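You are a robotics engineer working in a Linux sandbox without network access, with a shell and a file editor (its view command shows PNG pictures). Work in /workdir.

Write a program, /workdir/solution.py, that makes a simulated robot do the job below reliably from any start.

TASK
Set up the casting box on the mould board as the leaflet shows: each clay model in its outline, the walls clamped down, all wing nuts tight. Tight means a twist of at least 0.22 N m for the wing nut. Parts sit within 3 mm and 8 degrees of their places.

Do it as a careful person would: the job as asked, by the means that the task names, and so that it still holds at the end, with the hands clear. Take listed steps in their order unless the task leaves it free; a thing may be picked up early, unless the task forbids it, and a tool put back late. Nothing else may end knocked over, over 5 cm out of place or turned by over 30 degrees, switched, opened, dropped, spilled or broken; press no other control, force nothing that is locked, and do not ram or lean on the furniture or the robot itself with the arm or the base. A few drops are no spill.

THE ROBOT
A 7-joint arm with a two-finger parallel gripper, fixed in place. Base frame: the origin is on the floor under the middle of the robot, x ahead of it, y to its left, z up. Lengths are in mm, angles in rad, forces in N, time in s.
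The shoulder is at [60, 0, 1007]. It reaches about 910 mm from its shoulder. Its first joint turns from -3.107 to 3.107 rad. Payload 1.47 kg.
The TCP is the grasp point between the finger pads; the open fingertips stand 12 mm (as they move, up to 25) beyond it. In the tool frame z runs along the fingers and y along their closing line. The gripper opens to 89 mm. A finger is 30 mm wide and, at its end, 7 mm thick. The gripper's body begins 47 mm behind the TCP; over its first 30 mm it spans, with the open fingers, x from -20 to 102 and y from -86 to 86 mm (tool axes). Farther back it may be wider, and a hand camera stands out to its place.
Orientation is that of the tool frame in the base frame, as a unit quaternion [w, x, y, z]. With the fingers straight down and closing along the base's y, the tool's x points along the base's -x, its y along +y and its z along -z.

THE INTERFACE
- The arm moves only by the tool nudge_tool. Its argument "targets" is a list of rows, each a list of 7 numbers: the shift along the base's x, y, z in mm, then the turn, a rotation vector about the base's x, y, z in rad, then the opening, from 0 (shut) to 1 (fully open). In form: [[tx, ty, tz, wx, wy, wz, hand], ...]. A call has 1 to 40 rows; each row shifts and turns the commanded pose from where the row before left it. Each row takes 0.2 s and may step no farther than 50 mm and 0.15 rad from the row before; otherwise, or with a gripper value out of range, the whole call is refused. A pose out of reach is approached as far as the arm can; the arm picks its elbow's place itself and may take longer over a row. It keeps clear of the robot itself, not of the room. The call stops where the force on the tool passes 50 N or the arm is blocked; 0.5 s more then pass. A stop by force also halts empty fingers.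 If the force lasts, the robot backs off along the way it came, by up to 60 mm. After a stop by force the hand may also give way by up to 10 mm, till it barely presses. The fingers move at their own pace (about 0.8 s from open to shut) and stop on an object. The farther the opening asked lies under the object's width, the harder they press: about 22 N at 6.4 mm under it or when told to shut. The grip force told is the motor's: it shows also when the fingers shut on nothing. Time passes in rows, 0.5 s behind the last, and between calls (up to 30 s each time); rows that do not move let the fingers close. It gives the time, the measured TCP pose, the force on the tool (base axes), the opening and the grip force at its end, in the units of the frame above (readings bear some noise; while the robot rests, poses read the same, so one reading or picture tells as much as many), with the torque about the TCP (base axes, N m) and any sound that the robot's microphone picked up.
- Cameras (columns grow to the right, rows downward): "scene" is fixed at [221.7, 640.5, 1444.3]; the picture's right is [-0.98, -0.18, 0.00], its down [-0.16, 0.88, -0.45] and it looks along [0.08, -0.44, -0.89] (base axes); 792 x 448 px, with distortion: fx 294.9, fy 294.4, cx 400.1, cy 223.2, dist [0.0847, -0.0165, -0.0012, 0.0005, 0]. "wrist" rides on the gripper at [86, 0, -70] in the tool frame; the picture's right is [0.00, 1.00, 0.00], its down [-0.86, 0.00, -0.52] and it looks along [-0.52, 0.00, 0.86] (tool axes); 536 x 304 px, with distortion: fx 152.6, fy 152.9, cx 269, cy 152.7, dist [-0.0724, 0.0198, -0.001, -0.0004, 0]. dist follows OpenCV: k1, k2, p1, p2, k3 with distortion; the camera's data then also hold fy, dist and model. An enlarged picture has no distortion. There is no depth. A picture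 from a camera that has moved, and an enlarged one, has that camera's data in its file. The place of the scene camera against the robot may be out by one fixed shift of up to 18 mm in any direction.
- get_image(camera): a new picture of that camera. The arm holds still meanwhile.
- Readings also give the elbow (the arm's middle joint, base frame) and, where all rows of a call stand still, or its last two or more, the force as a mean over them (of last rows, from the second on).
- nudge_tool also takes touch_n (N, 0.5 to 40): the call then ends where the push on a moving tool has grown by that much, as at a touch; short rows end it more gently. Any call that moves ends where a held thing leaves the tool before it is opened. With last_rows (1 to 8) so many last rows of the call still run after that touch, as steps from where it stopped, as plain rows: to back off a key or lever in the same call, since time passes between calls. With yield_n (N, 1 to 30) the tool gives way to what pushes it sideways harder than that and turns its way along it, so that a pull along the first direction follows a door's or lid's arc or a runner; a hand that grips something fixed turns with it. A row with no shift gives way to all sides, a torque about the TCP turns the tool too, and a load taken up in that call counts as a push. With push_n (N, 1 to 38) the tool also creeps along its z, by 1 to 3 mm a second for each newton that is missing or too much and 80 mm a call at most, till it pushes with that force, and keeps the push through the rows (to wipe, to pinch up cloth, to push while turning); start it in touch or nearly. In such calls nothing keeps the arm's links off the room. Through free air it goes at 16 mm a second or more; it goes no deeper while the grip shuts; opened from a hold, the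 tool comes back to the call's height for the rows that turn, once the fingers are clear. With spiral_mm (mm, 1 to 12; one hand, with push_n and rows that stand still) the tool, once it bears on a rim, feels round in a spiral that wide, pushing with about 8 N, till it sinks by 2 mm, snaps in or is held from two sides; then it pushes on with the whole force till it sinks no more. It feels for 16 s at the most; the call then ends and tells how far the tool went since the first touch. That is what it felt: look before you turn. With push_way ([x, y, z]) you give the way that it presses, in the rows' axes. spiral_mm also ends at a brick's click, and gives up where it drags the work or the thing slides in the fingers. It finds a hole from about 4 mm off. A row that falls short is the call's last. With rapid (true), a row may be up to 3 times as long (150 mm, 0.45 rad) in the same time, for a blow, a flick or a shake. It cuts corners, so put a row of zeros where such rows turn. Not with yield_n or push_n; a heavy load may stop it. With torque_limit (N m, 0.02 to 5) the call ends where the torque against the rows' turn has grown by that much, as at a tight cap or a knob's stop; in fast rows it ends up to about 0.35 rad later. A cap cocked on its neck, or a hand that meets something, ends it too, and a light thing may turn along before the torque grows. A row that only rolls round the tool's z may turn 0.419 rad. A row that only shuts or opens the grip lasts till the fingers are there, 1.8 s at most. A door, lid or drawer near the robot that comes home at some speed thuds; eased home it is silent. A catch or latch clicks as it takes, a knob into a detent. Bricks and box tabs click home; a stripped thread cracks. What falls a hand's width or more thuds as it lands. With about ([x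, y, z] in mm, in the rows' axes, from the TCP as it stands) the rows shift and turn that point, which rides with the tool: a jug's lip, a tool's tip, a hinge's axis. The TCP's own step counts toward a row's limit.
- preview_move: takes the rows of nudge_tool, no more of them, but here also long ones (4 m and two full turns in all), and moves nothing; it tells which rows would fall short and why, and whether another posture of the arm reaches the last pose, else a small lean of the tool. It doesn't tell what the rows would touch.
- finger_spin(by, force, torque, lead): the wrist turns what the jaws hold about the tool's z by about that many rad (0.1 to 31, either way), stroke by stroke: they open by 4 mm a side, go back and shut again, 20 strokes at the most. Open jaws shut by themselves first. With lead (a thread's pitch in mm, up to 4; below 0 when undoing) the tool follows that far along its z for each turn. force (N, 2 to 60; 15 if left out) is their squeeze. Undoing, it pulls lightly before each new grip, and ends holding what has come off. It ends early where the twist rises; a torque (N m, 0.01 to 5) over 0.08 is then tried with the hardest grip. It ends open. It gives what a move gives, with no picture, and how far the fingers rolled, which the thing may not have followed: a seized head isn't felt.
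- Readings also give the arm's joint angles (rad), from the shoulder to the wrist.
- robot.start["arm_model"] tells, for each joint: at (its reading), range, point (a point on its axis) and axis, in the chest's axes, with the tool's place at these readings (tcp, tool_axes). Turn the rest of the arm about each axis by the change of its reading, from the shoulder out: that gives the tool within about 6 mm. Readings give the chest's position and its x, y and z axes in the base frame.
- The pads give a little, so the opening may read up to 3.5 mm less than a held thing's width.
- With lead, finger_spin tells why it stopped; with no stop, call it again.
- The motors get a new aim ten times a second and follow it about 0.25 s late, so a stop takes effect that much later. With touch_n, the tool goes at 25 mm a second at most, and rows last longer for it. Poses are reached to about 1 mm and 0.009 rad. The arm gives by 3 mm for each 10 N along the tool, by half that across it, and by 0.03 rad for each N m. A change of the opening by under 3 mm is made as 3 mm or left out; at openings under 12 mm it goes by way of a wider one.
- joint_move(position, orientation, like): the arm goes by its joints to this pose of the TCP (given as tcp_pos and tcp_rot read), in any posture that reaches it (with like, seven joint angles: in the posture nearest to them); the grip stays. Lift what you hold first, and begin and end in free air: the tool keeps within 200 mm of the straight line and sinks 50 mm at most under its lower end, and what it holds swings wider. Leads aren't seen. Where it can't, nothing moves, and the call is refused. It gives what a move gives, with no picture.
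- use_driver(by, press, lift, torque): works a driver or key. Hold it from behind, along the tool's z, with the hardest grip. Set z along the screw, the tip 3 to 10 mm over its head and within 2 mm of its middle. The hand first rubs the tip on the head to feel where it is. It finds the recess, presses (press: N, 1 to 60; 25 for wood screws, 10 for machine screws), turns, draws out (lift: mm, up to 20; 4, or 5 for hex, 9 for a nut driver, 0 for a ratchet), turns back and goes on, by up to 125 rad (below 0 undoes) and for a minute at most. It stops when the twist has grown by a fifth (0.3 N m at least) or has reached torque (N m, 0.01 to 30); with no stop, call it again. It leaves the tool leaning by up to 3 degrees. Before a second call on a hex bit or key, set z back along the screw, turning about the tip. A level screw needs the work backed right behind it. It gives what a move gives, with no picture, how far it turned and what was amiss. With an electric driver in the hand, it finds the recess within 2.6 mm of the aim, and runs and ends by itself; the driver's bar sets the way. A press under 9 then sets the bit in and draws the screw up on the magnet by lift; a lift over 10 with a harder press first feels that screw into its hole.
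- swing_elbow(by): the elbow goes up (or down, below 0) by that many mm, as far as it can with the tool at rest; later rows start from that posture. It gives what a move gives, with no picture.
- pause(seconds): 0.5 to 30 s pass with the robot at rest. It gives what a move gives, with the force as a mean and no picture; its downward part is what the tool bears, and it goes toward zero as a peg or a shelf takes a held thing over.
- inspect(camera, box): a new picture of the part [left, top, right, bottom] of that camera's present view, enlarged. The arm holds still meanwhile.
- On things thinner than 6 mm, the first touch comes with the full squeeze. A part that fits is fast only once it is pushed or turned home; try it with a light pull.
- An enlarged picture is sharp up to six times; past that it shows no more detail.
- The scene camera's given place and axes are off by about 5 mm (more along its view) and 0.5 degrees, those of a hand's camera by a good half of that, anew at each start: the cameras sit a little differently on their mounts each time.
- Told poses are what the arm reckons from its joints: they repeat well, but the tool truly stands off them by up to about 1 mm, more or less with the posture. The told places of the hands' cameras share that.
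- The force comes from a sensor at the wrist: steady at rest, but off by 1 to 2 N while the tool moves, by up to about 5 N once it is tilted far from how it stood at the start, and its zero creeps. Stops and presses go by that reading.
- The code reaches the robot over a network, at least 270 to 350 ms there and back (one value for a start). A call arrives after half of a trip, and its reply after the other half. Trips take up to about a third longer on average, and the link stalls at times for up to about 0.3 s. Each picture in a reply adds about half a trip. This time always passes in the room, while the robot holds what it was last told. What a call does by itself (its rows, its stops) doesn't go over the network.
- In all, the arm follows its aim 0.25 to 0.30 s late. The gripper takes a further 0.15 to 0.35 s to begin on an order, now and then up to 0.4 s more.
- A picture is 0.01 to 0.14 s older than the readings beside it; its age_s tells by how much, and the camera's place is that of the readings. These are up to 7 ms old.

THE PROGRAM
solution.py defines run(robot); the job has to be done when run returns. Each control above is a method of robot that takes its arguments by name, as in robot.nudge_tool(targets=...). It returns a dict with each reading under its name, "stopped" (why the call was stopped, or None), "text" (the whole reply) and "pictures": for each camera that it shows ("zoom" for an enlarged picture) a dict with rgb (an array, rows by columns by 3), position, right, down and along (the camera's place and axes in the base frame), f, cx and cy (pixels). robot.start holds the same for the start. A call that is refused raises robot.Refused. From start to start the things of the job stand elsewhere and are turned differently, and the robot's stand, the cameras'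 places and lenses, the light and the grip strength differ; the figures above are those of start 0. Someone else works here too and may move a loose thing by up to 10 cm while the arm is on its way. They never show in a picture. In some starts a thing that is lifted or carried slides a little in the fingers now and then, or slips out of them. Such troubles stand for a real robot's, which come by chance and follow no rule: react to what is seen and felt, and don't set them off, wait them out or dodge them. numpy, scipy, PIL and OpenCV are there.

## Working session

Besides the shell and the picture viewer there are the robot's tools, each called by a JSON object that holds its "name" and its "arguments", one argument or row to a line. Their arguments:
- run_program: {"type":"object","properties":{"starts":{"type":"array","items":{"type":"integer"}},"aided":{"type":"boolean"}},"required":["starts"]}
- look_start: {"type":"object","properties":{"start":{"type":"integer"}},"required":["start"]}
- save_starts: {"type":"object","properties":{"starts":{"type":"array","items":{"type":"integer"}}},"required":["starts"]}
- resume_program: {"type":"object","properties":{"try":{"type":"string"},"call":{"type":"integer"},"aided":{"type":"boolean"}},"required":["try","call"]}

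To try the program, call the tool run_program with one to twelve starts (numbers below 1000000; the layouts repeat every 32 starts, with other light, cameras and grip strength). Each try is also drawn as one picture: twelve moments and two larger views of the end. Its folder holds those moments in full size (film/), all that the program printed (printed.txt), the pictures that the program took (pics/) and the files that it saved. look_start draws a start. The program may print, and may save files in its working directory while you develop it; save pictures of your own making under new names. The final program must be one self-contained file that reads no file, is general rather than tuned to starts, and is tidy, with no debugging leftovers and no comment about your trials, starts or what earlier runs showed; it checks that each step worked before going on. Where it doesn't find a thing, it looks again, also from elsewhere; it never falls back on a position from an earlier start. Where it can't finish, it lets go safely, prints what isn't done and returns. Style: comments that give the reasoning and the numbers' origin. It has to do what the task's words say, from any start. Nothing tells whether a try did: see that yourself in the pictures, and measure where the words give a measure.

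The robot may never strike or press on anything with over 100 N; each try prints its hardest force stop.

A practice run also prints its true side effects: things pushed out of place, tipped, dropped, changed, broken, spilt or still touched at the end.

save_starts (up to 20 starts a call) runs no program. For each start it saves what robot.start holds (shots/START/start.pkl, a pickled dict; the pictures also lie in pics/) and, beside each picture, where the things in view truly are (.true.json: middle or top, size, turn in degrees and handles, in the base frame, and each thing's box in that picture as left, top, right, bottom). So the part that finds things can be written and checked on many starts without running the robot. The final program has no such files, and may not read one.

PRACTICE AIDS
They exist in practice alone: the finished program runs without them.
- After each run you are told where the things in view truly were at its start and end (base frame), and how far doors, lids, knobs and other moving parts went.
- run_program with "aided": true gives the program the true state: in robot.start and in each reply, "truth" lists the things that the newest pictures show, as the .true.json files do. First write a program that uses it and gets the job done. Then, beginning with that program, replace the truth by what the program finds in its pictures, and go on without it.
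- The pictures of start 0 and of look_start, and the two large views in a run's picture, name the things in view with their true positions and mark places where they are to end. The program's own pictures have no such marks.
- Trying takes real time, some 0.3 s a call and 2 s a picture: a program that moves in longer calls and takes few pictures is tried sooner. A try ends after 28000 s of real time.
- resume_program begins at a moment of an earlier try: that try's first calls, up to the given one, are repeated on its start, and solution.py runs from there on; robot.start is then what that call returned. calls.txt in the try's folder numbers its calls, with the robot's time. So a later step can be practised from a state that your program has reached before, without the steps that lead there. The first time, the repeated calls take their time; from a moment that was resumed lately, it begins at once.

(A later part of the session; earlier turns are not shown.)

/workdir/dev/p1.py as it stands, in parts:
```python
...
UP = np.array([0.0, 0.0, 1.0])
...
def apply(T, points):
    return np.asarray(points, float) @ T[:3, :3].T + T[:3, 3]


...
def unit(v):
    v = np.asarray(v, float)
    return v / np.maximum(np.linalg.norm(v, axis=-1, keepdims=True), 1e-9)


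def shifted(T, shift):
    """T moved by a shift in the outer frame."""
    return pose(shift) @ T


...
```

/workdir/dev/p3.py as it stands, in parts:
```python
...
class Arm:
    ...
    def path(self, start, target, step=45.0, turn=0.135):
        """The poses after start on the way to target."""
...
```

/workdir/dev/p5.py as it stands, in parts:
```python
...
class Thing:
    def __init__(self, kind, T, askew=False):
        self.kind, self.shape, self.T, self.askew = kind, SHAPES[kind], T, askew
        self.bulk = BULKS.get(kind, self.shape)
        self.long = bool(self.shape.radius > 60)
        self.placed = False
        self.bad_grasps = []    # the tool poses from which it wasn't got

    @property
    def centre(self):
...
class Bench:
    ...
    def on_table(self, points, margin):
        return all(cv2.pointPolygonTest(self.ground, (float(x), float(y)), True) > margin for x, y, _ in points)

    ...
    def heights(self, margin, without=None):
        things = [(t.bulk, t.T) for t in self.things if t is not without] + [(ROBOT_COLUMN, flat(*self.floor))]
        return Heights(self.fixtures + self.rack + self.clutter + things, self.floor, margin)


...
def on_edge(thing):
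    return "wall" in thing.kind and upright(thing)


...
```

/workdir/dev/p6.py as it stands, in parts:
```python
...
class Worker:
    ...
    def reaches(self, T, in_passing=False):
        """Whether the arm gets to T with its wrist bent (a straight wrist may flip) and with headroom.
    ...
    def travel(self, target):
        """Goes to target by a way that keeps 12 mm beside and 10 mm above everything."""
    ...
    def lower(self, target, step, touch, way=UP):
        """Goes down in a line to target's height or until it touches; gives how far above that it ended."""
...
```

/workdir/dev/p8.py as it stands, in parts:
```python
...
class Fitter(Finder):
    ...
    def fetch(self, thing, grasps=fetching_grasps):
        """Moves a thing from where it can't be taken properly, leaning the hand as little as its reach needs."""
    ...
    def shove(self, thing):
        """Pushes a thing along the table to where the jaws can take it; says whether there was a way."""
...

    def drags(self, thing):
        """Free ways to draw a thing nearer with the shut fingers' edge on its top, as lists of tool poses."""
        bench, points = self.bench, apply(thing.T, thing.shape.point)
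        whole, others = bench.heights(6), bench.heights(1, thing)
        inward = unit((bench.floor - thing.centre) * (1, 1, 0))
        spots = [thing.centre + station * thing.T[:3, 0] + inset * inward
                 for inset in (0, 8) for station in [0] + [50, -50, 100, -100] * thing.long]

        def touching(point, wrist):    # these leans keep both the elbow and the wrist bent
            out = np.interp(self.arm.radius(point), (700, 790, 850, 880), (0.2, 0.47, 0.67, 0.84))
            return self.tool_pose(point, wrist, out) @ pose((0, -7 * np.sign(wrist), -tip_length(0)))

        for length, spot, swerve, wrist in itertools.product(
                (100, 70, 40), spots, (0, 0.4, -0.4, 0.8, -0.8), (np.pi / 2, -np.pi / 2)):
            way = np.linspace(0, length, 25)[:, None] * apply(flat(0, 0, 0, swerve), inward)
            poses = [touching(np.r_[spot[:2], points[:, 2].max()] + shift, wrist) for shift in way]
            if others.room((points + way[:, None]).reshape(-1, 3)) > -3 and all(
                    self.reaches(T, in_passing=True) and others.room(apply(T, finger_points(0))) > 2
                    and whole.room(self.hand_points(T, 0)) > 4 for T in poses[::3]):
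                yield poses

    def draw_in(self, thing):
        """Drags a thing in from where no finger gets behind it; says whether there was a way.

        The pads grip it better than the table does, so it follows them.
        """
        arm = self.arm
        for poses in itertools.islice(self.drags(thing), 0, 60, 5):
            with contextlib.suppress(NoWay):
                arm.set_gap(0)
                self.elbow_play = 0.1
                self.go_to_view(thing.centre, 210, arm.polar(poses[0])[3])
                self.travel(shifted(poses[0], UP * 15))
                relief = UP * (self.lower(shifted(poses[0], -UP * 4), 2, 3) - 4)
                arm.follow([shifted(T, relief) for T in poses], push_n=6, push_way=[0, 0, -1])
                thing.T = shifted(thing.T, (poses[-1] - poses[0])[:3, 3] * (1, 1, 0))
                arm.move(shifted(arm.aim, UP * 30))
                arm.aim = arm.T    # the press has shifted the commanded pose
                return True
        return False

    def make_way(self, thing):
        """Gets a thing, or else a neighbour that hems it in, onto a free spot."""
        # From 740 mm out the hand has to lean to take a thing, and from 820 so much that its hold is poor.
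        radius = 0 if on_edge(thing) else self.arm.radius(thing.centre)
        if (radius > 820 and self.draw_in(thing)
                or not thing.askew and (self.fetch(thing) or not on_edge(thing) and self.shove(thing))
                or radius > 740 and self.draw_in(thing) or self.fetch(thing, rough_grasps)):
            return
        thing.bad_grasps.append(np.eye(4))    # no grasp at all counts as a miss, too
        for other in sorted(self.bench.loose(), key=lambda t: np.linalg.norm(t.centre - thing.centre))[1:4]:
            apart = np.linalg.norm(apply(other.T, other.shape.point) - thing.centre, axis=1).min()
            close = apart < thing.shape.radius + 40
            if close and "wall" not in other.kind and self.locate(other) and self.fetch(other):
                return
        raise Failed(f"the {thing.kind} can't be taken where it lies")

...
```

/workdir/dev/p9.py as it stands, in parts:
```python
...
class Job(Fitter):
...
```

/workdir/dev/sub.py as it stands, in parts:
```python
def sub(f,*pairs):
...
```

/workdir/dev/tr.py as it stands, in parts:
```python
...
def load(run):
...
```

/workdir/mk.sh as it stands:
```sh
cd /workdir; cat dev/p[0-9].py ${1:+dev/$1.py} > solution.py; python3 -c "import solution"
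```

```bash
cd /workdir; cat dev/p3.py dev/p6.py
```

```text
# ---------------------------------------------------------------------------
# The hand and the arm.
# ---------------------------------------------------------------------------
FULL_GAP = 88.7
FINGERS_DOWN = pose(turn=(0, np.pi, 0))
STILL = np.zeros(6)    # a row that doesn't move


def tip_length(gap):
    """How far the fingertips stand beyond the TCP: they swing on 55 mm links, from 12 out to 25 mm."""
    return np.sqrt(55.0 ** 2 - (gap / 2 - 8.9) ** 2) - 30.0


def box_points(x, y, z, step):
    """Points on the faces of a box, at most step apart."""
    axes = [np.linspace(a, b, int(abs(b - a) / step) + 2) for a, b in (x, y, z)]
    points = np.stack(np.meshgrid(*axes), -1).reshape(-1, 3)
    return points[(np.isclose(points, points.min(0)) | np.isclose(points, points.max(0))).any(1)]


def finger_boxes(gap):
    """A finger is 32 mm wide, 7 mm thick over its last 18 mm and 12 mm thick above."""
    tip = tip_length(gap)
    return [((-16, 16), (side * gap / 2, side * (gap / 2 + thick)), (tip - top, tip - bottom))
            for side in (1, -1) for thick, bottom, top in ((7, 0, 18), (12, 18, 45))]


@functools.lru_cache(None)
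def finger_shape(gap):
    links = rect(-16, 16, -gap / 2 - 42, gap / 2 + 42), tip_length(gap) - 90, tip_length(gap) - 45
    return Shape([(rect(*x, *y), *z) for x, y, z in finger_boxes(gap)] + [links], step=20)


@functools.lru_cache(None)
def finger_points(*gaps):
    return np.vstack([box_points(*box, 3.0) for gap in gaps for box in finger_boxes(gap)])


@functools.lru_cache(None)
def body_points(gap):
    """The rest of the hand in the tool frame, as measured in pictures of it."""
    tip = tip_length(gap)
    boxes = [((-22, 22), (-51, 51), (-90, -47)), ((-37, 37), (-51, 51), (-190, -90)),
             ((-57, -34), (-30, 30), (-120, -78)),    # the cable box
             ((69, 107), (-19, 19), (-103, -64)), ((37, 90), (-10, 10), (-150, -95))]    # camera and bracket
    boxes += [((-14, 14), (side * gap / 2, side * (gap / 2 + out)), (tip - 90, tip - above))    # the links
              for side in (1, -1) for out, above in ((20, 42), (31, 56), (42, 68))]
    return np.vstack([box_points(*box, 10.0) for box in boxes])


# The last links, in the tool frame with the wrist at 0: the sixth joint lies 247 mm behind
# the TCP and 76 mm toward the robot.
WRIST_POINTS = np.vstack([box_points((-45, 45), (-45, 45), (-290, -190), 12.0),
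                          box_points((-121, -45), (-75, 75), (-292, -202), 12.0)])


class Failed(Exception):
    """A step didn't work."""


# A senseless fit to a poor picture may also end in a numerical error. A new look cures that as well.
TROUBLES = (Failed, ArithmeticError, ValueError, cv2.error)


class Arm:
    def __init__(self, robot):
        self.robot = robot
        self._read(robot.start)
        self.aim = self.T
        self.hand = min(1.0, self.gap / FULL_GAP)
        model, chest = robot.start["arm_model"], np.array(robot.start["chest position"])
        self.zero, self.limits = np.array(model["at"]), np.array(model["range"])
        self.points, self.axes = np.array(model["point"]) + chest, unit(model["axis"])
        self.shoulder = self.points[0]
        self.home = pose(np.array(model["tcp"]) + chest)
        self.home[:3, :3] = Rotation.from_matrix(np.array(model["tool_axes"]).T).as_matrix()

    def _read(self, reply):
        w, x, y, z = reply["tcp_rot"]
        self.T = pose(reply["tcp_pos"], Rotation.from_quat([x, y, z, w]).as_rotvec())
        self.gap, self.joints = reply["finger_gap"], np.array(reply["joint angles"])
        self.force, self.torque = np.array(reply["force"]), np.array(reply["wrist_torque"])
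        self.stopped, self.text = reply["stopped"], reply["text"]
        return reply

    def call(self, control, **arguments):
        try:
            return self._read(getattr(self.robot, control)(**arguments))
        except self.robot.Refused as refusal:
            raise Failed(f"the robot refused a move ({refusal})") from refusal

    # A tool pose is described by the bearing, radius and height of the TCP about the shoulder,
    # the wrist's angle, and the lean from the vertical. Paths that are straight in these
    # keep the same distance from the robot and never cross the wrist's end stop.
    def polar(self, T):
        x, y = T[:2, 3] - self.shoulder[:2]
        bearing, axis = np.arctan2(y, x), np.cross(-UP, T[:3, 2])
        lean = unit(axis) * np.arctan2(np.linalg.norm(axis), -T[2, 2])
        yaw = yaw_of(pose(turn=-lean) @ T @ FINGERS_DOWN)
        return np.r_[bearing, np.hypot(x, y), T[2, 3], wrap(bearing - yaw - np.pi), lean[:2]]

    def cartesian(self, polar):
        bearing, radius, z, wrist, *lean = polar
        x, y = self.shoulder[:2] + radius * np.array([np.cos(bearing), np.sin(bearing)])
        return pose((x, y, z), (*lean, 0)) @ flat(0, 0, 0, bearing - wrist - np.pi) @ FINGERS_DOWN

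    def radius(self, point):
        return np.linalg.norm(point[:2] - self.shoulder[:2])

    def posture(self, T):
        """The joints for a tool pose with the elbow straight up (third joint at 0); None if out of reach."""
        bearing, radius, _, wrist, *_ = self.polar(T)
        bend = np.interp(radius, (200, 700), (2.9, 0.9))
        q = np.array([bearing, 1.35 - 0.6 * bend, 0, bend, 0, 1.0, wrist])
        for _ in range(25):
            turns = Rotation.from_rotvec(self.axes * (q - self.zero)[:, None]).as_matrix()
            chain, axes, points = np.eye(4), [], []
            for R, axis, point in zip(turns, self.axes, self.points):
                axes.append(chain[:3, :3] @ axis)
                points.append(apply(chain, point))
                chain = chain @ np.vstack([np.c_[R, point - R @ point], (0, 0, 0, 1)])
            tool = chain @ self.home
            # Lengths count in units of 300 mm, about a link, to be of a size with the angles.
            error = difference(T, tool, np.eye(3)) / (300, 300, 300, 1, 1, 1)
            if np.linalg.norm(error) < 1e-3:
                inside = (q > self.limits[:, 0] + 0.02).all() and (q < self.limits[:, 1] - 0.02).all()
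                return q if inside and q[3] > 0.6 else None    # the arm is stretched straight at 0.4
            J = np.c_[np.cross(axes, tool[:3, 3] - points) / 300, axes].T
            J[:, 2] = 0
            q = q + np.clip(J.T @ np.linalg.solve(J @ J.T + 1e-3 * np.eye(6), error), -0.4, 0.4)
        return None

    def path(self, start, target, step=45.0, turn=0.135):
        """The poses after start on the way to target."""
        a, b = self.polar(start), self.polar(target)
        b[0] = a[0] + wrap(b[0] - a[0])
        length = np.linalg.norm(target[:3, 3] - start[:3, 3])
        if length < 80 and np.linalg.norm(rotvec(target @ inv(start))) < 0.3:
            way = difference(target, start, np.eye(3))
            n = int(max(length / step, np.linalg.norm(way[3:]) / turn)) + 1
            return [stepped(start, way * (i + 1) / n, np.eye(3)) for i in range(n)]
        d = b - a
        length = np.linalg.norm([d[0] * max(a[1], b[1]), d[1], d[2]])
        n = int(max(length / step, np.hypot(d[0] - d[3], 1.5 * np.linalg.norm(d[4:])) / turn) * 1.05) + 1
        return [self.cartesian(a + d * (i + 1) / n) for i in range(n)]

    def rows(self, steps, gaps=None, **options):
        """Runs steps of the commanded pose, each with its own opening if gaps are given."""
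        hands = np.clip(np.divide(gaps, FULL_GAP), 0, 1) if gaps else [self.hand] * len(steps)
        rows = [[*map(float, step), float(hand)] for step, hand in zip(steps, hands)]
        for i in range(0, len(rows), 40):
            self.call("nudge_tool", targets=rows[i:i + 40], **options)
            self.hand = rows[i:i + 40][-1][6]
            if self.stopped:
                self.aim = self.T
                break
            for row in rows[i:i + 40]:
                self.aim = stepped(self.aim, np.array(row[:6]), np.eye(3))

    def follow(self, poses, rest=2, **options):
        """Moves through the poses; rest rows at the end let the lagging motors arrive."""
        steps = [difference(b, a, np.eye(3)) for a, b in zip([self.aim] + poses, poses)]
        self.rows(steps + [STILL] * rest, **options)

    def move(self, target, step=45.0, turn=0.135, **options):
        self.follow(self.path(self.aim, target, step, turn), **options)

    def error(self, target):
        way = difference(target, self.T, np.eye(3))
        return np.linalg.norm(way[:3]), np.linalg.norm(way[3:])

    def settle(self):
        """At rest in free air the tool is where it was told to go, give or take 0.5 mm: this keeps aim true."""
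        self.aim = stepped(self.aim, 0.3 * difference(self.T, self.aim, np.eye(3)), np.eye(3))

    def set_gap(self, gap):
        self.rows([STILL] * 2, [gap] * 2)

    def straighten(self, target):
        """Goes to target by the joints, ending with the elbow over the arm's plane."""
        q = self.posture(target)
        if q is not None:
            x, y, z, w = Rotation.from_matrix(target[:3, :3]).as_quat()
            with contextlib.suppress(Failed):    # the posture only helps, so a refusal does no harm
                self.call("joint_move", position=target[:3, 3].tolist(), orientation=[w, x, y, z], like=q.tolist())
                self.aim = self.T


# ---------------------------------------------------------------------------
# Looking and moving among the things.
# ---------------------------------------------------------------------------
# The camera's line to what it is aimed at, in the tool frame: nearly along the fingers and well clear of them.
SIGHT = np.array([-0.17, 0, 1])
WRIST_LIMIT = 2.75    # the joint ends at 3.05 and drifts by up to 0.3 against this angle


class NoWay(Failed):
    """A move wasn't begun."""


class FellShort(Failed):
    """The arm ended near its aim, but didn't reach it."""


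class Worker:
    def __init__(self, robot):
        self.arm = Arm(robot)
        self.pictures = robot.start["pictures"]
        self.mount = inv(self.arm.T) @ told_camera(self.pictures["wrist"])
        self.correction, self.white = np.eye(4), None
        self.ceiling = self.pictures["scene"]["position"][2] - 60    # under the scene camera and its boom
        self.bench = None
        self.elbow_play = 0.3    # each move lets the elbow drift sideways a little, which eats up reach
        self.held = self.hold = self.width = None    # the thing in the jaws, its pose there, its width

    def hand_points(self, T, gap):
        wrist = apply(flat(0, 0, 0, -self.arm.polar(T)[3]), WRIST_POINTS)
        return apply(T, np.vstack([body_points(round(gap)), wrist]))

    def moving_points(self, T):
        """Points all over the hand, with the tool at T, and over what it holds."""
        points = [self.hand_points(T, self.arm.gap), apply(T, finger_points(round(self.arm.gap))[::3])]
        return np.vstack(points + ([apply(T @ self.hold, self.held.shape.point)] if self.held else []))

    def headroom(self, T):
        """How far under the ceiling the hand is, where it comes within 170 mm of the scene camera's boom."""
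        points, boom = self.hand_points(T, 0), np.array(self.pictures["scene"]["position"][:2])
        along = (points[:, :2] @ boom / (boom @ boom)).clip(0, 1)
        near = np.linalg.norm(points[:, :2] - np.outer(along, boom), axis=1) < 170
        return self.ceiling - points[near, 2].max(initial=0)

    def reaches(self, T, in_passing=False):
        """Whether the arm gets to T with its wrist bent (a straight wrist may flip) and with headroom.

        Poses in passing have looser limits, so that there is a way between any two that are within the strict ones.
        """
        q, slack = self.arm.posture(T), float(in_passing)
        return (q is not None and q[5] > 0.33 - 0.13 * slack
                and abs(self.arm.polar(T)[3]) < WRIST_LIMIT + 0.1 + 0.05 * slack and self.headroom(T) > -20 * slack)

    def routes(self, start, target):
        """Up, across and down: level with the higher end first, and drawn in toward the robot if need be."""
        def over(T, z):
            poses = (shifted(T, UP * rise) for rise in np.arange(z - T[2, 3], 0, -15))
            return next(filter(self.reaches, poses), T)

        ends = [self.arm.polar(T) for T in (start, target)]
        low, high = sorted(end[2] for end in ends)
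        for z in [*np.arange(high, max(high + 1, self.ceiling - 200), 15), *np.arange(high - 20, low, -20)]:
            first, last = over(start, z), over(target, z)
            for radius in (np.inf, 620, 500, 380):
                if radius == np.inf or radius < max(end[1] for end in ends):
                    middle = [self.arm.cartesian([end[0], min(end[1], radius), z, *end[3:]]) for end in ends]
                    corners = [start, first, *middle, last, target]
                    yield [(a, b) for a, b in zip(corners, corners[1:]) if not np.allclose(a, b, atol=1e-3)]
        yield [(start, target)]

    def travel(self, target):
        """Goes to target by a way that keeps 12 mm beside and 10 mm above everything."""
        arm, heights = self.arm, self.bench.heights(12, self.held)

        def lift(T):    # straight up from a free pose is free
            return any(np.allclose(T[:2], end[:2], atol=1e-3) and T[2, 3] > end[2, 3] - 0.1
                       for end in (arm.aim, target))

        def free(T):    # it isn't known to 25 mm how far down a thing hangs that was taken askew
            return heights.room(self.moving_points(T)) > (35 if self.held and self.held.askew else 10)

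        # A part is carried low for as far as the way is free, so that it stays near if it slips.
        level = arm.path(arm.aim, shifted(target, UP * (arm.aim[2, 3] - target[2, 3])), 14, 0.06) if self.held else []
        routes = itertools.chain(([(arm.aim, start)] + legs for start in list(itertools.takewhile(free, level))[-2:-1]
                                  for legs in self.routes(start, target)), self.routes(arm.aim, target))
        for legs in routes:
            poses = [T for a, b in legs for T in arm.path(a, b, 14, 0.06) if not lift(T)]
            corners = [start for start, _ in legs[1:]]
            if all(map(free, poses)) and all(self.reaches(T, in_passing=True) for T in corners + poses[::4]):
                # It also goes at half speed. The motors lag, so a row of rest keeps them from cutting a corner.
                step = 22 if self.held else 45
                arm.follow([T for a, b in legs for T in arm.path(a, b, step) + [b]], rest=1)
                return self.arrive(target)
        raise NoWay("there is no free way for the hand")

    def move(self, target, step=20.0):
        self.arm.move(target, step)
        self.arrive(target)

    def rise(self, height):
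        self.move(shifted(self.arm.aim, UP * height), 15 if self.held else 30)

    def arrive(self, target):
        arm, stopped = self.arm, self.arm.stopped
        self.check_grip()
        distance, angle = arm.error(target)
        if stopped or distance > 5 or angle > 0.04:
            arm.aim = arm.T
            if stopped:
                raise Failed(f"the arm didn't arrive ({stopped})")
            self.elbow_play = 0.1
            raise FellShort("the arm fell short")
        arm.settle()

    def lower(self, target, step, touch, way=UP):
        """Goes down in a line to target's height or until it touches; gives how far above that it ended."""
        arm, start = self.arm, self.arm.aim
        arm.move(shifted(start, way / way[2] * (target[2, 3] - start[2, 3])), step, touch_n=touch)
        if arm.stopped:    # a touch leaves the commanded pose on the line that it came down
            arm.aim = shifted(start, way / way[2] * (arm.T[2, 3] - start[2, 3]))
        self.check_grip()
        return arm.T[2, 3] - target[2, 3]

    def check_grip(self):
        arm, thing = self.arm, self.held
        if not thing:
            return
        thing.T = arm.T @ self.hold
        if arm.stopped and "force" not in arm.stopped:
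            arm.set_gap(0)    # gives empty fingers the time to shut
        if arm.gap < 2.5:    # less than a nut's wing, the thinnest thing here
            fall = self.bench.heights(1, thing).room(apply(thing.T, thing.shape.vertices))
            self.held, thing.T, thing.askew = None, shifted(thing.T, -UP * max(fall, 0)), True
            raise Failed(f"the {thing.kind} slipped out of the fingers")
        if arm.gap < self.width - 6 and not thing.askew:
            self.width = arm.gap
            raise Failed(f"the {thing.kind} has turned in the fingers")

    def look(self, points):
        """An enlarged picture from the hand camera that holds these points."""
        arm, camera = self.arm, self.arm.T @ self.mount
        lens = Picture({**self.pictures["wrist"], **dict(zip(("right", "down", "along", "position"), camera[:3].T))},
                       self.correction)
        size = np.array(lens.rgb.shape[1::-1])
        pixels = lens.project(points).clip(0, size)
        half = size / 2 * np.clip(((np.ptp(pixels, axis=0) + 4) / size).max(), 1 / 6, 1)
        middle = np.clip((pixels.min(0) + pixels.max(0)) / 2, half, size - half)
        reply = arm.robot.inspect(camera="wrist", box=[round(v) for v in (*(middle - half), *(middle + half))])
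        # The fingers are drawn 1 mm wide of their places, lest they hide the edges that they touch.
        fingers = [(finger_shape(round(arm.gap + 2)), arm.T)]
        return Picture(reply["pictures"]["zoom"], self.correction, fingers, self.white)

    def tool_pose(self, point, wrist, out=0.0, side=0.0):
        """The pose with the TCP at a point, leaning outward and sideways by these angles."""
        bearing, radius, z, *_ = self.arm.polar(flat(*point) @ FINGERS_DOWN)
        c, s = np.cos(bearing), np.sin(bearing)
        return self.arm.cartesian([bearing, radius, z, wrist, out * s + side * c, side * s - out * c])

    def view_pose(self, point, height, wrist, out=0.0, side=0.0):
        """The tool pose from which the camera looks at a point from that height above it."""
        T = self.tool_pose(point, wrist, out, side)
        ray = T[:3, :3] @ SIGHT
        return shifted(T, ray * height / ray[2] - T[:3, :3] @ self.mount[:3, 3])

    def go_to_view(self, point, height, wrist=0.0, out=0.0, side=0.0):
        """Travels to the free view of a point that is most like the one asked for."""
        arm, heights = self.arm, self.bench.heights(14)
        options = sorted(itertools.product((1, 0.87, 0.75, 1.25, 1.5), {wrist, 0, 1.2, -1.2, 2.3, -2.3},
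                                           np.arange(-0.36, 0.9, 0.12)),
                         key=lambda o: abs(o[0] - 1) + abs(o[1] - wrist) / 2 + abs(o[2] - out))
        poses = (self.view_pose(point, height * scale, turn, lean, side) for scale, turn, lean in options)
        free = (T for T in poses if heights.room(self.moving_points(T)) > 15 and self.reaches(T))
        for T in itertools.islice(free, 6):
            with contextlib.suppress(NoWay):
                with contextlib.suppress(FellShort):    # the picture is as good from near by
                    self.travel(T)
                if abs(arm.joints[2]) > self.elbow_play and not side and heights.room(self.moving_points(T)) > 40:
                    arm.straighten(T)
                return
        raise NoWay("there is no free place for the camera")
```

```bash
cd /workdir; cat dev/p7.py
```

```text
# ---------------------------------------------------------------------------
# Knowing where things are.
# ---------------------------------------------------------------------------
RACK_FLOOR = 6.0    # the walls stand that far above the table
AS_LAID_OUT, ON_TABLE, ANY_LEVEL = range(3)    # how a thing that is looked for may lie
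# How much of a part has to show its colour. Brass glints, and a washer is small and has a hole.
COLOUR_SHARE = {**dict.fromkeys(KIT, 0.55), "washer": 0.35, "nut": 0.15}
# The table is surveyed in tiles of 430 x 340 mm round the board; the second set lies across the first's seams.
TILE_HALF = (215, 170)
TILES = ([(0, 250), (-400, 250), (-400, -60), (0, -60), (400, -60), (400, 280)],
         [(500, 100), (250, -100), (250, 150), (200, 300), (-200, 300), (-250, 100), (-250, -100), (-520, 100)])
# Large things are identified first, so that parts of them aren't taken for small ones.
SURVEY_ORDER = (["leaflet"], ["tub"], ["bar"], ["long wall"], ["short wall"], list(MODELS), ["nut"], ["washer"])


class Finder(Worker):
    def find_board(self):
        """Finds the board, and from several views of it the hand camera's true place."""
        arm = self.arm
        arm.set_gap(FULL_GAP)
        # The arm may start above the ceiling, with its wrist at the end stop and its elbow to one side.
        height = min(arm.T[2, 3], self.ceiling - 295)
        self.rise(height - arm.T[2, 3])
        arm.straighten(self.tool_pose(arm.T[:3, 3], 0))
        score, board = max((spot_board(Picture(data), arm.shoulder, 800) for data in self.pictures.values()),
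                           key=lambda found: found[0])
        for bearing in (0.3, 1.0, -0.4, 1.7, 0.6):
            if score > 0.6:
                with contextlib.suppress(*TROUBLES):
                    return self.calibrate(*self.confirm_board(board))
            # The arm may hide the board: look again, with both cameras, with the arm elsewhere.
            arm.move(arm.cartesian([bearing, 380, height, 0, 0, 0]))
            views = [Picture(arm.robot.get_image(camera=name)["pictures"][name]) for name in self.pictures]
            score, board = max((spot_board(view, arm.shoulder, 800) for view in views), key=lambda found: found[0])
        raise Failed("the mould board wasn't found")

    def confirm_board(self, board):
        """Looks for the printed outlines on what seems to be the board; gives that picture and the pose in it."""
        self.bench = Bench(board, self.arm.shoulder)
        self.go_to_view(board[:3, 3], 260, out=0.12)
        guesses = [board @ flat(0, 0, z, yaw + half) for z in range(-24, 25, 12)
                   for yaw in np.radians(range(-4, 5, 2)) for half in (0, np.pi)]
        picture = self.look(box(OUTLINES.point, board, 36))
        fit = fit_outlines(picture, guesses, 36)
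        if fit.support < 0.7:
            raise Failed("the board's outlines aren't seen")
        return picture, fit.T

    def calibrate(self, picture, board):
        pictures, boards, self.white = [picture], [board], white_of(picture, board)
        board = flat(*board[:3, 3], yaw_of(board))
        self.bench = Bench(board, self.arm.shoulder)
        sideways = unit(np.cross(UP, board[:3, 3] - self.arm.shoulder))
        # Turning the wrist shows the camera's offset, leaning its height, and going sideways its roll.
        for shift, wrist, out, side in ((0, 2.3, 0, 0), (0, 1.1, 0, 0.3), (140, 0, 0.1, 0), (0, 0, 0.4, 0),
                                        (-140, 0, 0.1, 0), (0, -1.1, 0, -0.3), (0, -2.3, 0, 0), (0, 0, -0.15, 0)):
            T = self.view_pose(board[:3, 3] + shift * sideways, 215, wrist, out, side)
            if not self.reaches(T):
                continue
            with contextlib.suppress(NoWay, FellShort):
                self.travel(T)
                picture = self.look(box(OUTLINES.point, board, 12))
                fit = fit_outlines(picture, [shifted(board, UP * z) for z in (-5, 0, 5)], 15)
                if fit.support > 0.7:
                    pictures.append(picture)
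                    boards.append(fit.T)
        correction, board, scatter = calibrate(pictures, boards)
        if len(pictures) < 4 or scatter > 0.8:
            raise Failed("the views of the board don't agree")
        self.correction, self.bench = correction, Bench(board, self.arm.shoulder)

    def missing(self):
        wanted = {"leaflet": 1, "tub": 1, **{kind: len(places) for kind, places in KIT.items()}}
        kinds = [thing.kind for thing in self.bench.things]
        return [kind for kind, count in wanted.items() for _ in range(count - kinds.count(kind))]

    def levels(self, kind, where):
        """The heights at which a kind of thing is looked for."""
        table, board = self.bench.table, self.bench.board[2, 3]
        levels = [table + RACK_FLOOR] * ("wall" in kind) + [table]
        if where == ANY_LEVEL and kind in KIT:
            levels += {board, board + KIT[kind][0][2, 3] + THREAD_START * (kind == "nut"),
                       board + WALL_TOP * (kind == "short wall")}
        return levels

    def identify(self, pictures, frame, half, kinds, keep, least, where, without=None):
        """Things of these kinds that the pictures show beside the known ones, the clearest first."""
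        bench, heights, found = self.bench, self.bench.heights(1, without), []
        for level in self.levels(kinds[0], where):
            search = Search(pictures, shifted(frame, UP * (level - frame[2, 3])), half, bench.screens(without))
            for kind, rests in itertools.product(kinds, (RESTS, FALLEN, AWKWARD)[:where + 1]):
                for merit, T, picture in search.find(kind, rests.get(kind, []), keep):
                    thing = Thing(kind, T, rests is AWKWARD)
                    buried = bench.on_board(thing) and level + 8 < bench.board[2, 3]
                    gap = heights.room(apply(T, thing.shape.point))
                    floating = gap > (RACK_FLOOR if on_edge(thing) else RELIEF) + 0.5
                    if "wall" in kind and rests is not RESTS:    # its few straight edges match in many ways
                        merit -= 0.1
                    if kind in KIT and colour_share(picture, kind, T, search.known) < COLOUR_SHARE[kind]:
                        merit -= 0.35
                    # The tub's outline is so plain that a part of it is enough.
                    if merit > (0.55 if kind == "tub" else least) and not buried and not floating:
                        if self.is_genuine(thing, picture):
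                            found.append((merit, thing))
        return [thing for _, thing in sorted(found, key=lambda f: -f[0])]

    def patches(self, pictures, frame, half, kind, without=None):
        bench, family = self.bench, kind.split()[-1]
        things = [t for t in bench.things if t is not without]
        alike = [t for t in things if t.kind.endswith(family) or t.kind not in KIT]    # the leaflet shows them all
        board, pegs, *studs = bench.fixtures
        table = Shape([(bench.ground, -1, 0)], step=2000), flat(0, 0, bench.table)
        return Patches(kind, pictures, frame, half, [table, board],
                       [(t.shape, t.T) for t in alike] + bench.rack * (family == "wall") + studs * (kind == "washer"),
                       [(t.shape, t.T) for t in things if t not in alike] + bench.rack + [pegs] + studs)

    def is_genuine(self, model, picture):
        """Whether a model is no empty outline, which shows its pegs, and is the right way up: a back shows holes.

        Pegs and holes are darker than their surroundings by a tenth or more.
        """
        if model.kind not in MODELS:
            return True
        sight = unit(model.centre - picture.eye)
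        for name in MODELS:
            place = self.bench.board @ KIT[name][0] @ flat(0, 0, 4)
            if (np.linalg.norm(np.cross(sight, place[:3, 3] - picture.eye)) < 8
                    and peg_tone(picture, name, place) < 0.94):
                return False
        if upright(model):
            return peg_tone(picture, model.kind, model.T @ OVERTURNED) > 0.88
        return not face_down(model) or peg_tone(picture, model.kind, model.T) < 0.88

    def survey(self, tiles, where=AS_LAID_OUT):
        """Looks the table over for whatever isn't on the bench's list."""
        bench, pictures, frame, half = self.bench, [], self.bench.board @ flat(0, 130, -BOARD_THICK), (660, 375)
        for x, y in tiles:
            tile = bench.board @ flat(x, y, -BOARD_THICK)
            with contextlib.suppress(NoWay):
                self.go_to_view(tile[:3, 3], 300, out=0.36)
                pictures.append(self.look(apply(tile, np.c_[rect(-1, 1, -1, 1) * TILE_HALF, np.zeros(4)])))
        if not pictures:
            raise Failed("the camera can't be brought over the table")
        views = [plan_view(picture, coloured(picture, "table") - 0.5, frame, half, 5) for picture in pictures]
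        y, x = np.nonzero(ndimage.binary_opening(sum(colour * seen ** 2 for colour, seen in views) > 0, iterations=4))
        bench.extend(apply(frame, 5 * np.c_[x, y, 0 * x] - (*half, 0)))
        for group in SURVEY_ORDER:
            missing = [kind for kind in self.missing() if kind in group]
            if missing:
                keep = 4 + 2 * missing.count(missing[0])
                for thing in self.identify(pictures, frame, half, sorted(set(missing)), keep, 0.72, where):
                    if thing.kind in self.missing() and self.fits_in(thing):
                        bench.things.append(thing)
                        bench.extend(apply(thing.T, thing.shape.vertices))
        for kind in set(self.missing()) & set(KIT) if where == ANY_LEVEL else []:
            for spot in self.patches(pictures, frame, half, kind).spots()[:1]:
                bench.things.append(Thing(kind, flat(*spot) @ pose(-SHAPES[kind].middle), askew=True))
        walls = [thing for thing in bench.loose() if "wall" in thing.kind]
        if walls and not bench.rack:
            x, y, _ = np.mean([wall.centre for wall in walls], axis=0)
            bench.rack = [(RACK, flat(x, y, bench.table, yaw_of(walls[0].T)))]

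    def take_stock(self):
        """Lists the things on the table. A part that is missed here is looked for again when its turn comes."""
        for tiles in TILES:
            if self.missing():
                self.survey(tiles)
        return True

    def fits_in(self, thing):
        """Whether a newly found thing has its place to itself."""
        x, y, _ = apply(inv(thing.T), self.bench.board[:3, 3])
        if thing.kind == "leaflet" and (-y < abs(x) or apply(inv(self.bench.board), thing.centre)[1] < 0):
            return False    # it stands behind the board and faces it; elsewhere a table's corner looks the same
        inner = apply(thing.T, thing.shape.middle + 0.8 * (thing.shape.point - thing.shape.middle))
        return not any(other.shape.holds(apply(inv(other.T), inner)).any() for other in self.bench.things)

    def locate(self, thing):
        """Brings a thing's pose up to date by a close look; if it has gone, by wider looks and from other sides."""
        frame, tried = flat(*thing.centre), []
        if not thing.askew and not thing.bad_grasps:
            wrist = wrap(self.arm.polar(thing.T @ FINGERS_DOWN)[3] + np.pi / 2, np.pi) if thing.long else 0.0
            self.go_to_view(thing.centre, 210 if thing.long else 150, wrist)
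            picture = self.look(box(thing.shape.vertices, thing.T, 22))
            half = [thing.shape.radius + 22] * 2
            for match in self.identify([picture], frame, half, [thing.kind], 4, 0.9, ON_TABLE, thing)[:1]:
                thing.T = match.T
                return True
        half = [thing.shape.radius + 160] * 2
        for wrist in (0, 1.5, -1.5):
            self.go_to_view(thing.centre, 260, wrist)
            picture = self.look(box(thing.shape.vertices, thing.T, 160))
            matches = self.identify([picture], frame, half, [thing.kind], 6, 0.8, ANY_LEVEL, thing)
            spots = self.patches([picture], frame, np.add(half, 100), thing.kind, thing).spots()
            for spot in [match.centre for match in matches[:1]] + spots[:2] + [thing.centre]:
                if all(np.linalg.norm(spot - other) > 20 for other in tried):
                    tried.append(spot)
                    if self.examine(thing, spot):
                        return True
        return False

    def examine(self, thing, spot):
        """Looks at a spot from three sides, which tells heights and tilts; says whether the thing lies there."""
        kind, shape, frame, pictures = thing.kind, thing.shape, flat(*spot), []
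        reach = np.array((70, 70, 45) if thing.long else (20, 20, 30))
        # The view ends 24 degrees beyond its aim, which is too little for a long thing.
        aim = spot + 50 * thing.long * unit((spot - self.bench.floor) * (1, 1, 0))
        for out, side in ((0, 0), (0.25, 0.35), (0.25, -0.35)):
            with contextlib.suppress(NoWay):
                self.go_to_view(aim, 240 if thing.long else 150, 0, out, side)
                pictures.append(self.look(box(np.zeros((1, 3)), frame, (shape.radius + 25, shape.radius + 25, 20))))
        if len(pictures) < 2:
            return False
        half, screens = reach[:2] + shape.radius + 15, self.bench.screens(thing)
        poses = [match.T for match in self.identify(pictures, frame, half, [kind], 4, 0.75, ANY_LEVEL, thing)[:4]]
        patches, found = self.patches(pictures, frame, half, kind, thing), []
        poses += [patches.fit(reach)] if patches.spots() else []
        # An outline hardly tells which way round a thing lies, so each is also tried turned over about its axes.
        for T, axis in itertools.product(poses, np.eye(4, 3)):
            fit = refine(shape, T @ turned(shape.middle, np.pi * axis), pictures, (3, 3, 3, 0.1, 0.1, 0.1),
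                         screens=screens)
            # The true thing gets 0.85 to 1.4, a look-alike up to 0.65. In a tie the upright one wins.
            merit = fit.support + patches.covered(fit.T).mean() / 2 + 0.02 * fit.T[2, 2]
            in_view = fit.count > len(shape.edges_from(apply(inv(fit.T), pictures[0].eye)))    # one full view's worth
            if in_view and fit.support > 0.45 and merit > 0.72 and self.is_genuine(Thing(kind, fit.T), pictures[0]):
                found.append((merit, fit.T))
        if found:
            self.lay(thing, max(found, key=lambda f: f[0])[1])
        return bool(found)

    def lay(self, thing, T):
        """Takes a freely fitted pose. That is good to 2.5 mm, so a rest within this distance is the true pose."""
        if thing.kind in TWO_FACED and T[2, 2] < 0:
            T = T @ turned(thing.shape.middle, (np.pi, 0, 0))
        thing.T = T
        levels = [level for level in self.levels(thing.kind, ANY_LEVEL) if -2.5 < thing.foot - level < 3.5]
        thing.let_go(T, (levels + [thing.foot])[0])
        moved = np.linalg.norm(apply(thing.T - T, thing.shape.vertices), axis=1).max()
        thing.askew = bool(moved > 2.5 + RELIEF * face_down(thing))
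        if thing.askew:
            thing.T = T

    def find(self, kind, near):
        """A loose thing of this kind, freshly located."""
        bench, surveys = self.bench, list(TILES)

        def rank(thing):
            """What has been missed twice waits for its fellows; what has fallen may be in their way, and goes first."""
            return (len(thing.bad_grasps) // 2, not thing.askew, not bench.on_board(thing), not upright(thing),
                    np.linalg.norm(thing.centre - near))

        while bench.loose(kind) or surveys:
            for thing in sorted(bench.loose(kind), key=rank)[:1]:
                if self.locate(thing):
                    return thing
                bench.things.remove(thing)
            if surveys:
                self.survey(surveys.pop(0), ANY_LEVEL)
        raise Failed(f"no {kind} is to be found")
```

```bash
cd /workdir; cat > /tmp/mm.py <<'E'
import sys,cv2,numpy as np,json
run=sys.argv[1];ns=sys.argv[2:]
ims=[]
for n in ns:
    im=cv2.imread(f'runs/{run}/pics/{int(n):03d}_zoom.png');j=json.load(open(f'runs/{run}/pics/{int(n):03d}_zoom.json'))
    im=cv2.resize(im,(400,227));cv2.putText(im,n+' '+str([round(v) for v in j['position']]),(3,14),0,.45,(0,255,255),1);ims.append(im)
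while len(ims)%4: ims.append(ims[0]*0)
cv2.imwrite('/tmp/m.png',np.vstack([np.hstack(ims[i:i+4]) for i in range(0,len(ims),4)]))
E
python3 /tmp/mm.py 051_start22 449 460 462 464 466 470 482 498 549 563 572 614 625 627 629 631 633 643 645 648 650 652 662 664; sed -n 535,562p runs/051_start22/calls.txt | awk '{printf "%s %s %s; ", $1,$2,$4}'
```

```text
535 1401.9 nudge_tool; 536 1406.6 nudge_tool; 537 1409.5 nudge_tool; 538 1414.5 nudge_tool; 539 1417.3 nudge_tool; 540 1422.2 nudge_tool; 541 1425.1 nudge_tool; 542 1430.5 nudge_tool; 543 1433.3 nudge_tool; 544 1438.3 nudge_tool; 545 1441.1 nudge_tool; 546 1446.1 nudge_tool; 547 1449.0 nudge_tool; 548 1454.2 nudge_tool; 549 1457.1 nudge_tool; 550 1462.0 nudge_tool; 551 1464.5 nudge_tool; 552 1466.1 nudge_tool; 553 1468.0 nudge_tool; 554 1473.1 nudge_tool; 555 1474.6 joint_move; 556 1474.9 inspect; 557 1477.5 nudge_tool; 558 1482.1 nudge_tool; 559 1483.5 joint_move; 560 1485.9 nudge_tool; 561 1489.2 nudge_tool; 562 1495.4 nudge_tool; 
```

View /tmp/m.png

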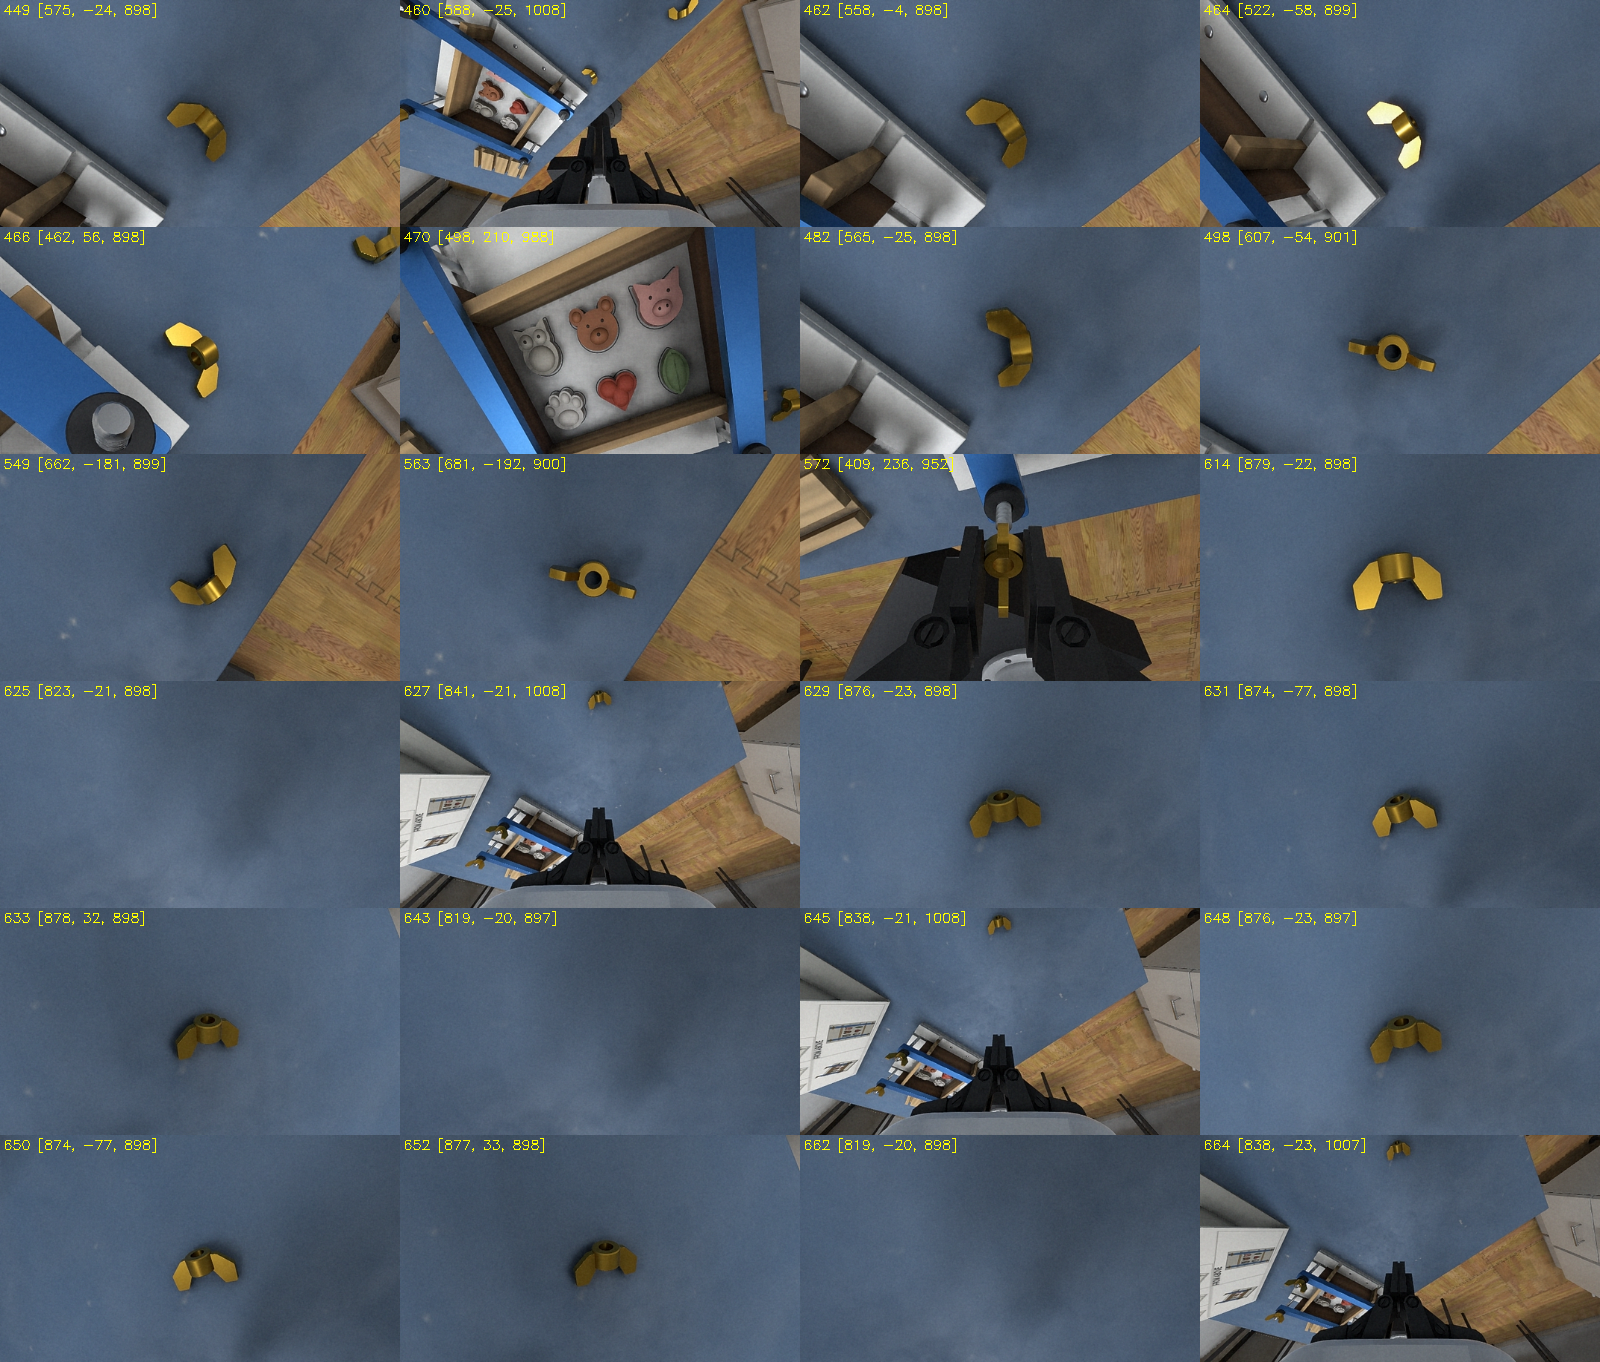

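```bash
cd /workdir; mkdir -p dev/bak7; cp dev/p?.py dev/bak7/; cat dev/sub.py; cat > /tmp/e1.py <<'E'
import sys;sys.path.insert(0,'dev')
from sub import sub
sub('p5','''        self.bad_grasps = []    # the tool poses from which it wasn't got
''','''        self.bad_grasps = []    # the tool poses from which it wasn't got
        self.moves = []    # the means by which it was to be moved, each with the place where it lay then
''')
sub('p8','''    def drags(self, thing):
        """Free ways to draw a thing nearer with the shut fingers' edge on its top, as lists of tool poses."""
        bench, points = self.bench, apply(thing.T, thing.shape.point)
        whole, others = bench.heights(6), bench.heights(1, thing)
        inward = unit((bench.floor - thing.centre) * (1, 1, 0))
        spots = [thing.centre + station * thing.T[:3, 0] + inset * inward
                 for inset in (0, 8) for station in [0] + [50, -50, 100, -100] * thing.long]
''','''    def drags(self, thing, hooked):
        """Free ways to draw a thing nearer, as lists of tool poses.

        The shut fingers' edge lies on the thing's top, or is hooked as far behind its middle as the arm reaches.
        """
        bench, points = self.bench, apply(thing.T, thing.shape.point)
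        whole, others = bench.heights(6), bench.heights(1, thing)
        inward = unit((bench.floor - thing.centre) * (1, 1, 0))
        insets, height = ((-24, -18, -12, -6), thing.foot + 3) if hooked else ((0, 8), points[:, 2].max())
        spots = [thing.centre + station * thing.T[:3, 0] + inset * inward
                 for inset in insets for station in [0] + [50, -50, 100, -100] * thing.long]
        spots = [spot for spot in spots if not hooked or bench.on_table([spot], 0)]
''','''np.r_[spot[:2], points[:, 2].max()] + shift''','''np.r_[spot[:2], height] + shift''',
'''    def draw_in(self, thing):
        """Drags a thing in from where no finger gets behind it; says whether there was a way.
''','''    def draw_in(self, thing, hooked):
        """Drags a thing in from where the upright hand doesn't reach; says whether there was a way.
''','''itertools.islice(self.drags(thing), 0, 60, 5)''','''itertools.islice(self.drags(thing, hooked), 0, 60, 5)''',
'''                self.travel(shifted(poses[0], UP * 15))
                relief = UP * (self.lower(shifted(poses[0], -UP * 4), 2, 3) - 4)
''','''                self.travel(shifted(poses[0], UP * (35 if hooked else 15)))
                relief = UP * (self.lower(shifted(poses[0], -UP * 4), 2, 3) - 4)
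''','''        # From 740 mm out the hand has to lean to take a thing, and from 820 so much that its hold is poor.
        radius = 0 if on_edge(thing) else self.arm.radius(thing.centre)
        if (radius > 820 and self.draw_in(thing)
                or not thing.askew and (self.fetch(thing) or not on_edge(thing) and self.shove(thing))
                or radius > 740 and self.draw_in(thing) or self.fetch(thing, rough_grasps)):
            return
''','''        def vain(means):
            return sum(means == tried and np.linalg.norm(place - thing.centre) < 15 for tried, place in thing.moves)

        # From 740 mm out the hand has to lean to take a thing, and from 820 so much that its hold is poor.
        radius = 0 if on_edge(thing) else self.arm.radius(thing.centre)
        flat_top = thing.kind != "nut" and not thing.askew
        drags = [(self.draw_in, not flat_top), (self.draw_in, flat_top)] if radius > 740 else []
        plain = [] if thing.askew else [(self.fetch,)] + [(self.shove,)] * (not on_edge(thing))
        choice = (drags + plain if radius > 820 else plain + drags) + [(self.fetch, rough_grasps)]
        for means in sorted(choice, key=lambda means: vain(means) // 2):    # two vain tries give the next its turn
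            thing.moves.append((means, thing.centre))
            if means[0](thing, *means[1:]):
                return
''')
E
python3 /tmp/e1.py; sed -i 's/_wrap(.draw_in.,lambda s,r,p,t:_log(. drawn.,t.kind,r,/_wrap("draw_in",lambda s,r,p,t,h:_log(" drawn",t.kind,h,r,/' dev/dbg.py; grep -n draw_in dev/*.py; cat dev/t_far.py; awk 'length>120' dev/p?.py
```

```text
def sub(f,*pairs):
    s=open(f'/workdir/dev/{f}.py').read()
    for a,b in zip(pairs[::2],pairs[1::2]):
        if isinstance(a,tuple):
            assert s.count(a[0])==1,(f,a,s.count(a[0]));i=s.index(a[0]);s=s[:i]+b+s[s.index(a[1],i):]
        else:
            assert s.count(a)==1,(f,a,s.count(a));s=s.replace(a,b)
    open(f'/workdir/dev/{f}.py','w').write(s)
dev/dbg.py:49:_wrap("draw_in",lambda s,r,p,t,h:_log(" drawn",t.kind,h,r,t.centre,s.arm.joints))
dev/p8.py:254:    def draw_in(self, thing, hooked):
dev/p8.py:282:        drags = [(self.draw_in, not flat_top), (self.draw_in, flat_top)] if radius > 740 else []
dev/t_far.py:5:FJob.draw_in=lambda s,t:(setattr(s.arm,'want',0),r_:=Job.draw_in(s,t),s.log.append(f'draw {r_}'))[1]
"""planning only: one thing far out on an otherwise empty table"""
import sys;sys.argv=[sys.argv[0],'0','0']
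exec(open('dev/fake.py').read())
class R: pass
FJob.draw_in=lambda s,t:(setattr(s.arm,'want',0),r_:=Job.draw_in(s,t),s.log.append(f'draw {r_}'))[1]
for kind,rad,yaw in [('bar',800,1.57),('bar',822,1.3),('bar',870,1.57),('bar',885,1.57),('bar',900,1.3),('bar',930,0.8),('bar',950,0),('washer',850,0),('washer',870,0),('washer',885,0),('owl',860,1),('owl',885,1),('nut',870,1)]:
    r=R();r.start=pickle.load(open('shots/0/start.pkl','rb'));r.Refused=KeyError
    j=FJob(r);B=flat(450,310,758,-np.pi/4);j.bench=Bench(B,j.arm.shoulder)
    j.arm.T=j.arm.aim=j.view_pose(B[:3,3],215,0,0)
    j.bench.extend(apply(B,np.c_[rect(-700,700,-200,590),np.zeros(4)]))
    b=0.05;t=Thing(kind,flat(60+rad*np.cos(b),rad*np.sin(b),740,b+yaw));j.bench.things.append(t);t0=time.time();res='ok'
    try:
        for i in range(5):
            j.locate(t)
            if j.plan(t): break
            j.make_way(t)
    except Failed as e: res=str(e)
    print(kind,rad,yaw,res,j.log,'%.0fs'%(time.time()-t0),flush=True)
```

```bash
cd /workdir; cat > /tmp/e2.py <<'E'
import sys;sys.path.insert(0,'dev')
from sub import sub
sub('p8',('        def vain(means):','        thing.bad_grasps.append(np.eye(4))'),'''        means = {"fetch": lambda: self.fetch(thing), "shove": lambda: self.shove(thing),
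                 "press": lambda: self.draw_in(thing, False), "hook": lambda: self.draw_in(thing, True),
                 "grab": lambda: self.fetch(thing, rough_grasps)}
        # From 740 mm out the hand has to lean to take a thing, and from 820 so much that its hold is poor.
        radius = 0 if on_edge(thing) else self.arm.radius(thing.centre)
        drags = ["hook", "press"] if thing.kind == "nut" or thing.askew else ["press", "hook"]    # by its flat top
        plain = [] if thing.askew else ["fetch"] if on_edge(thing) else ["fetch", "shove"]
        order = (drags + plain if radius > 820 else plain + drags if radius > 740 else plain) + ["grab"]
        vain = [name for name, place in thing.moves if np.linalg.norm(place - thing.centre) < 15]
        for name in sorted(order, key=lambda name: vain.count(name) // 2):    # two vain tries give the next its turn
            thing.moves.append((name, thing.centre))
            if means[name]():
                return
''')
sub('t_far',"lambda s,t:(setattr(s.arm,'want',0),r_:=Job.draw_in(s,t),s.log.append(f'draw {r_}'))","lambda s,t,h:(setattr(s.arm,'want',0),r_:=Job.draw_in(s,t,h),s.log.append(f'draw {h} {r_}'))","('nut',870,1)]","('nut',830,1),('nut',860,1),('nut',875,1),('nut',885,1)]")
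E
python3 /tmp/e2.py; awk 'length>120' dev/p?.py; sh mk.sh dbg; timeout 550 python3 dev/t_far.py
```

```text
bar 800 1.57 ok ['shove bar False', 'draw False True'] 34s
bar 822 1.3 ok ['draw False True', 'aside bar'] 1s
bar 870 1.57 ok ['draw False True', 'shove bar True'] 38s
bar 885 1.57 ok ['draw False True', 'shove bar True'] 47s
bar 900 1.3 ok ['draw False True', 'shove bar False', 'draw False True'] 33s
bar 930 0.8 ok ['draw False True', 'draw False True', 'aside bar'] 2s
bar 950 0 ok ['draw False True', 'draw False True', 'aside bar'] 2s
washer 850 0 ok ['draw False True', 'aside washer'] 15s
washer 870 0 ok ['draw False True', 'aside washer'] 17s
washer 885 0 ok ['draw False True', 'aside washer'] 17s
owl 860 1 ok ['draw False True', 'aside owl'] 1s
owl 885 1 ok ['draw False True', 'aside owl'] 1s
nut 830 1 ok ['draw True True', 'aside nut'] 3s
nut 860 1 ok ['draw True True', 'aside nut'] 3s
nut 875 1 ok ['draw True False', 'draw False True', 'aside nut'] 4s
nut 885 1 ok ['draw True False', 'draw False True', 'aside nut'] 5s
```

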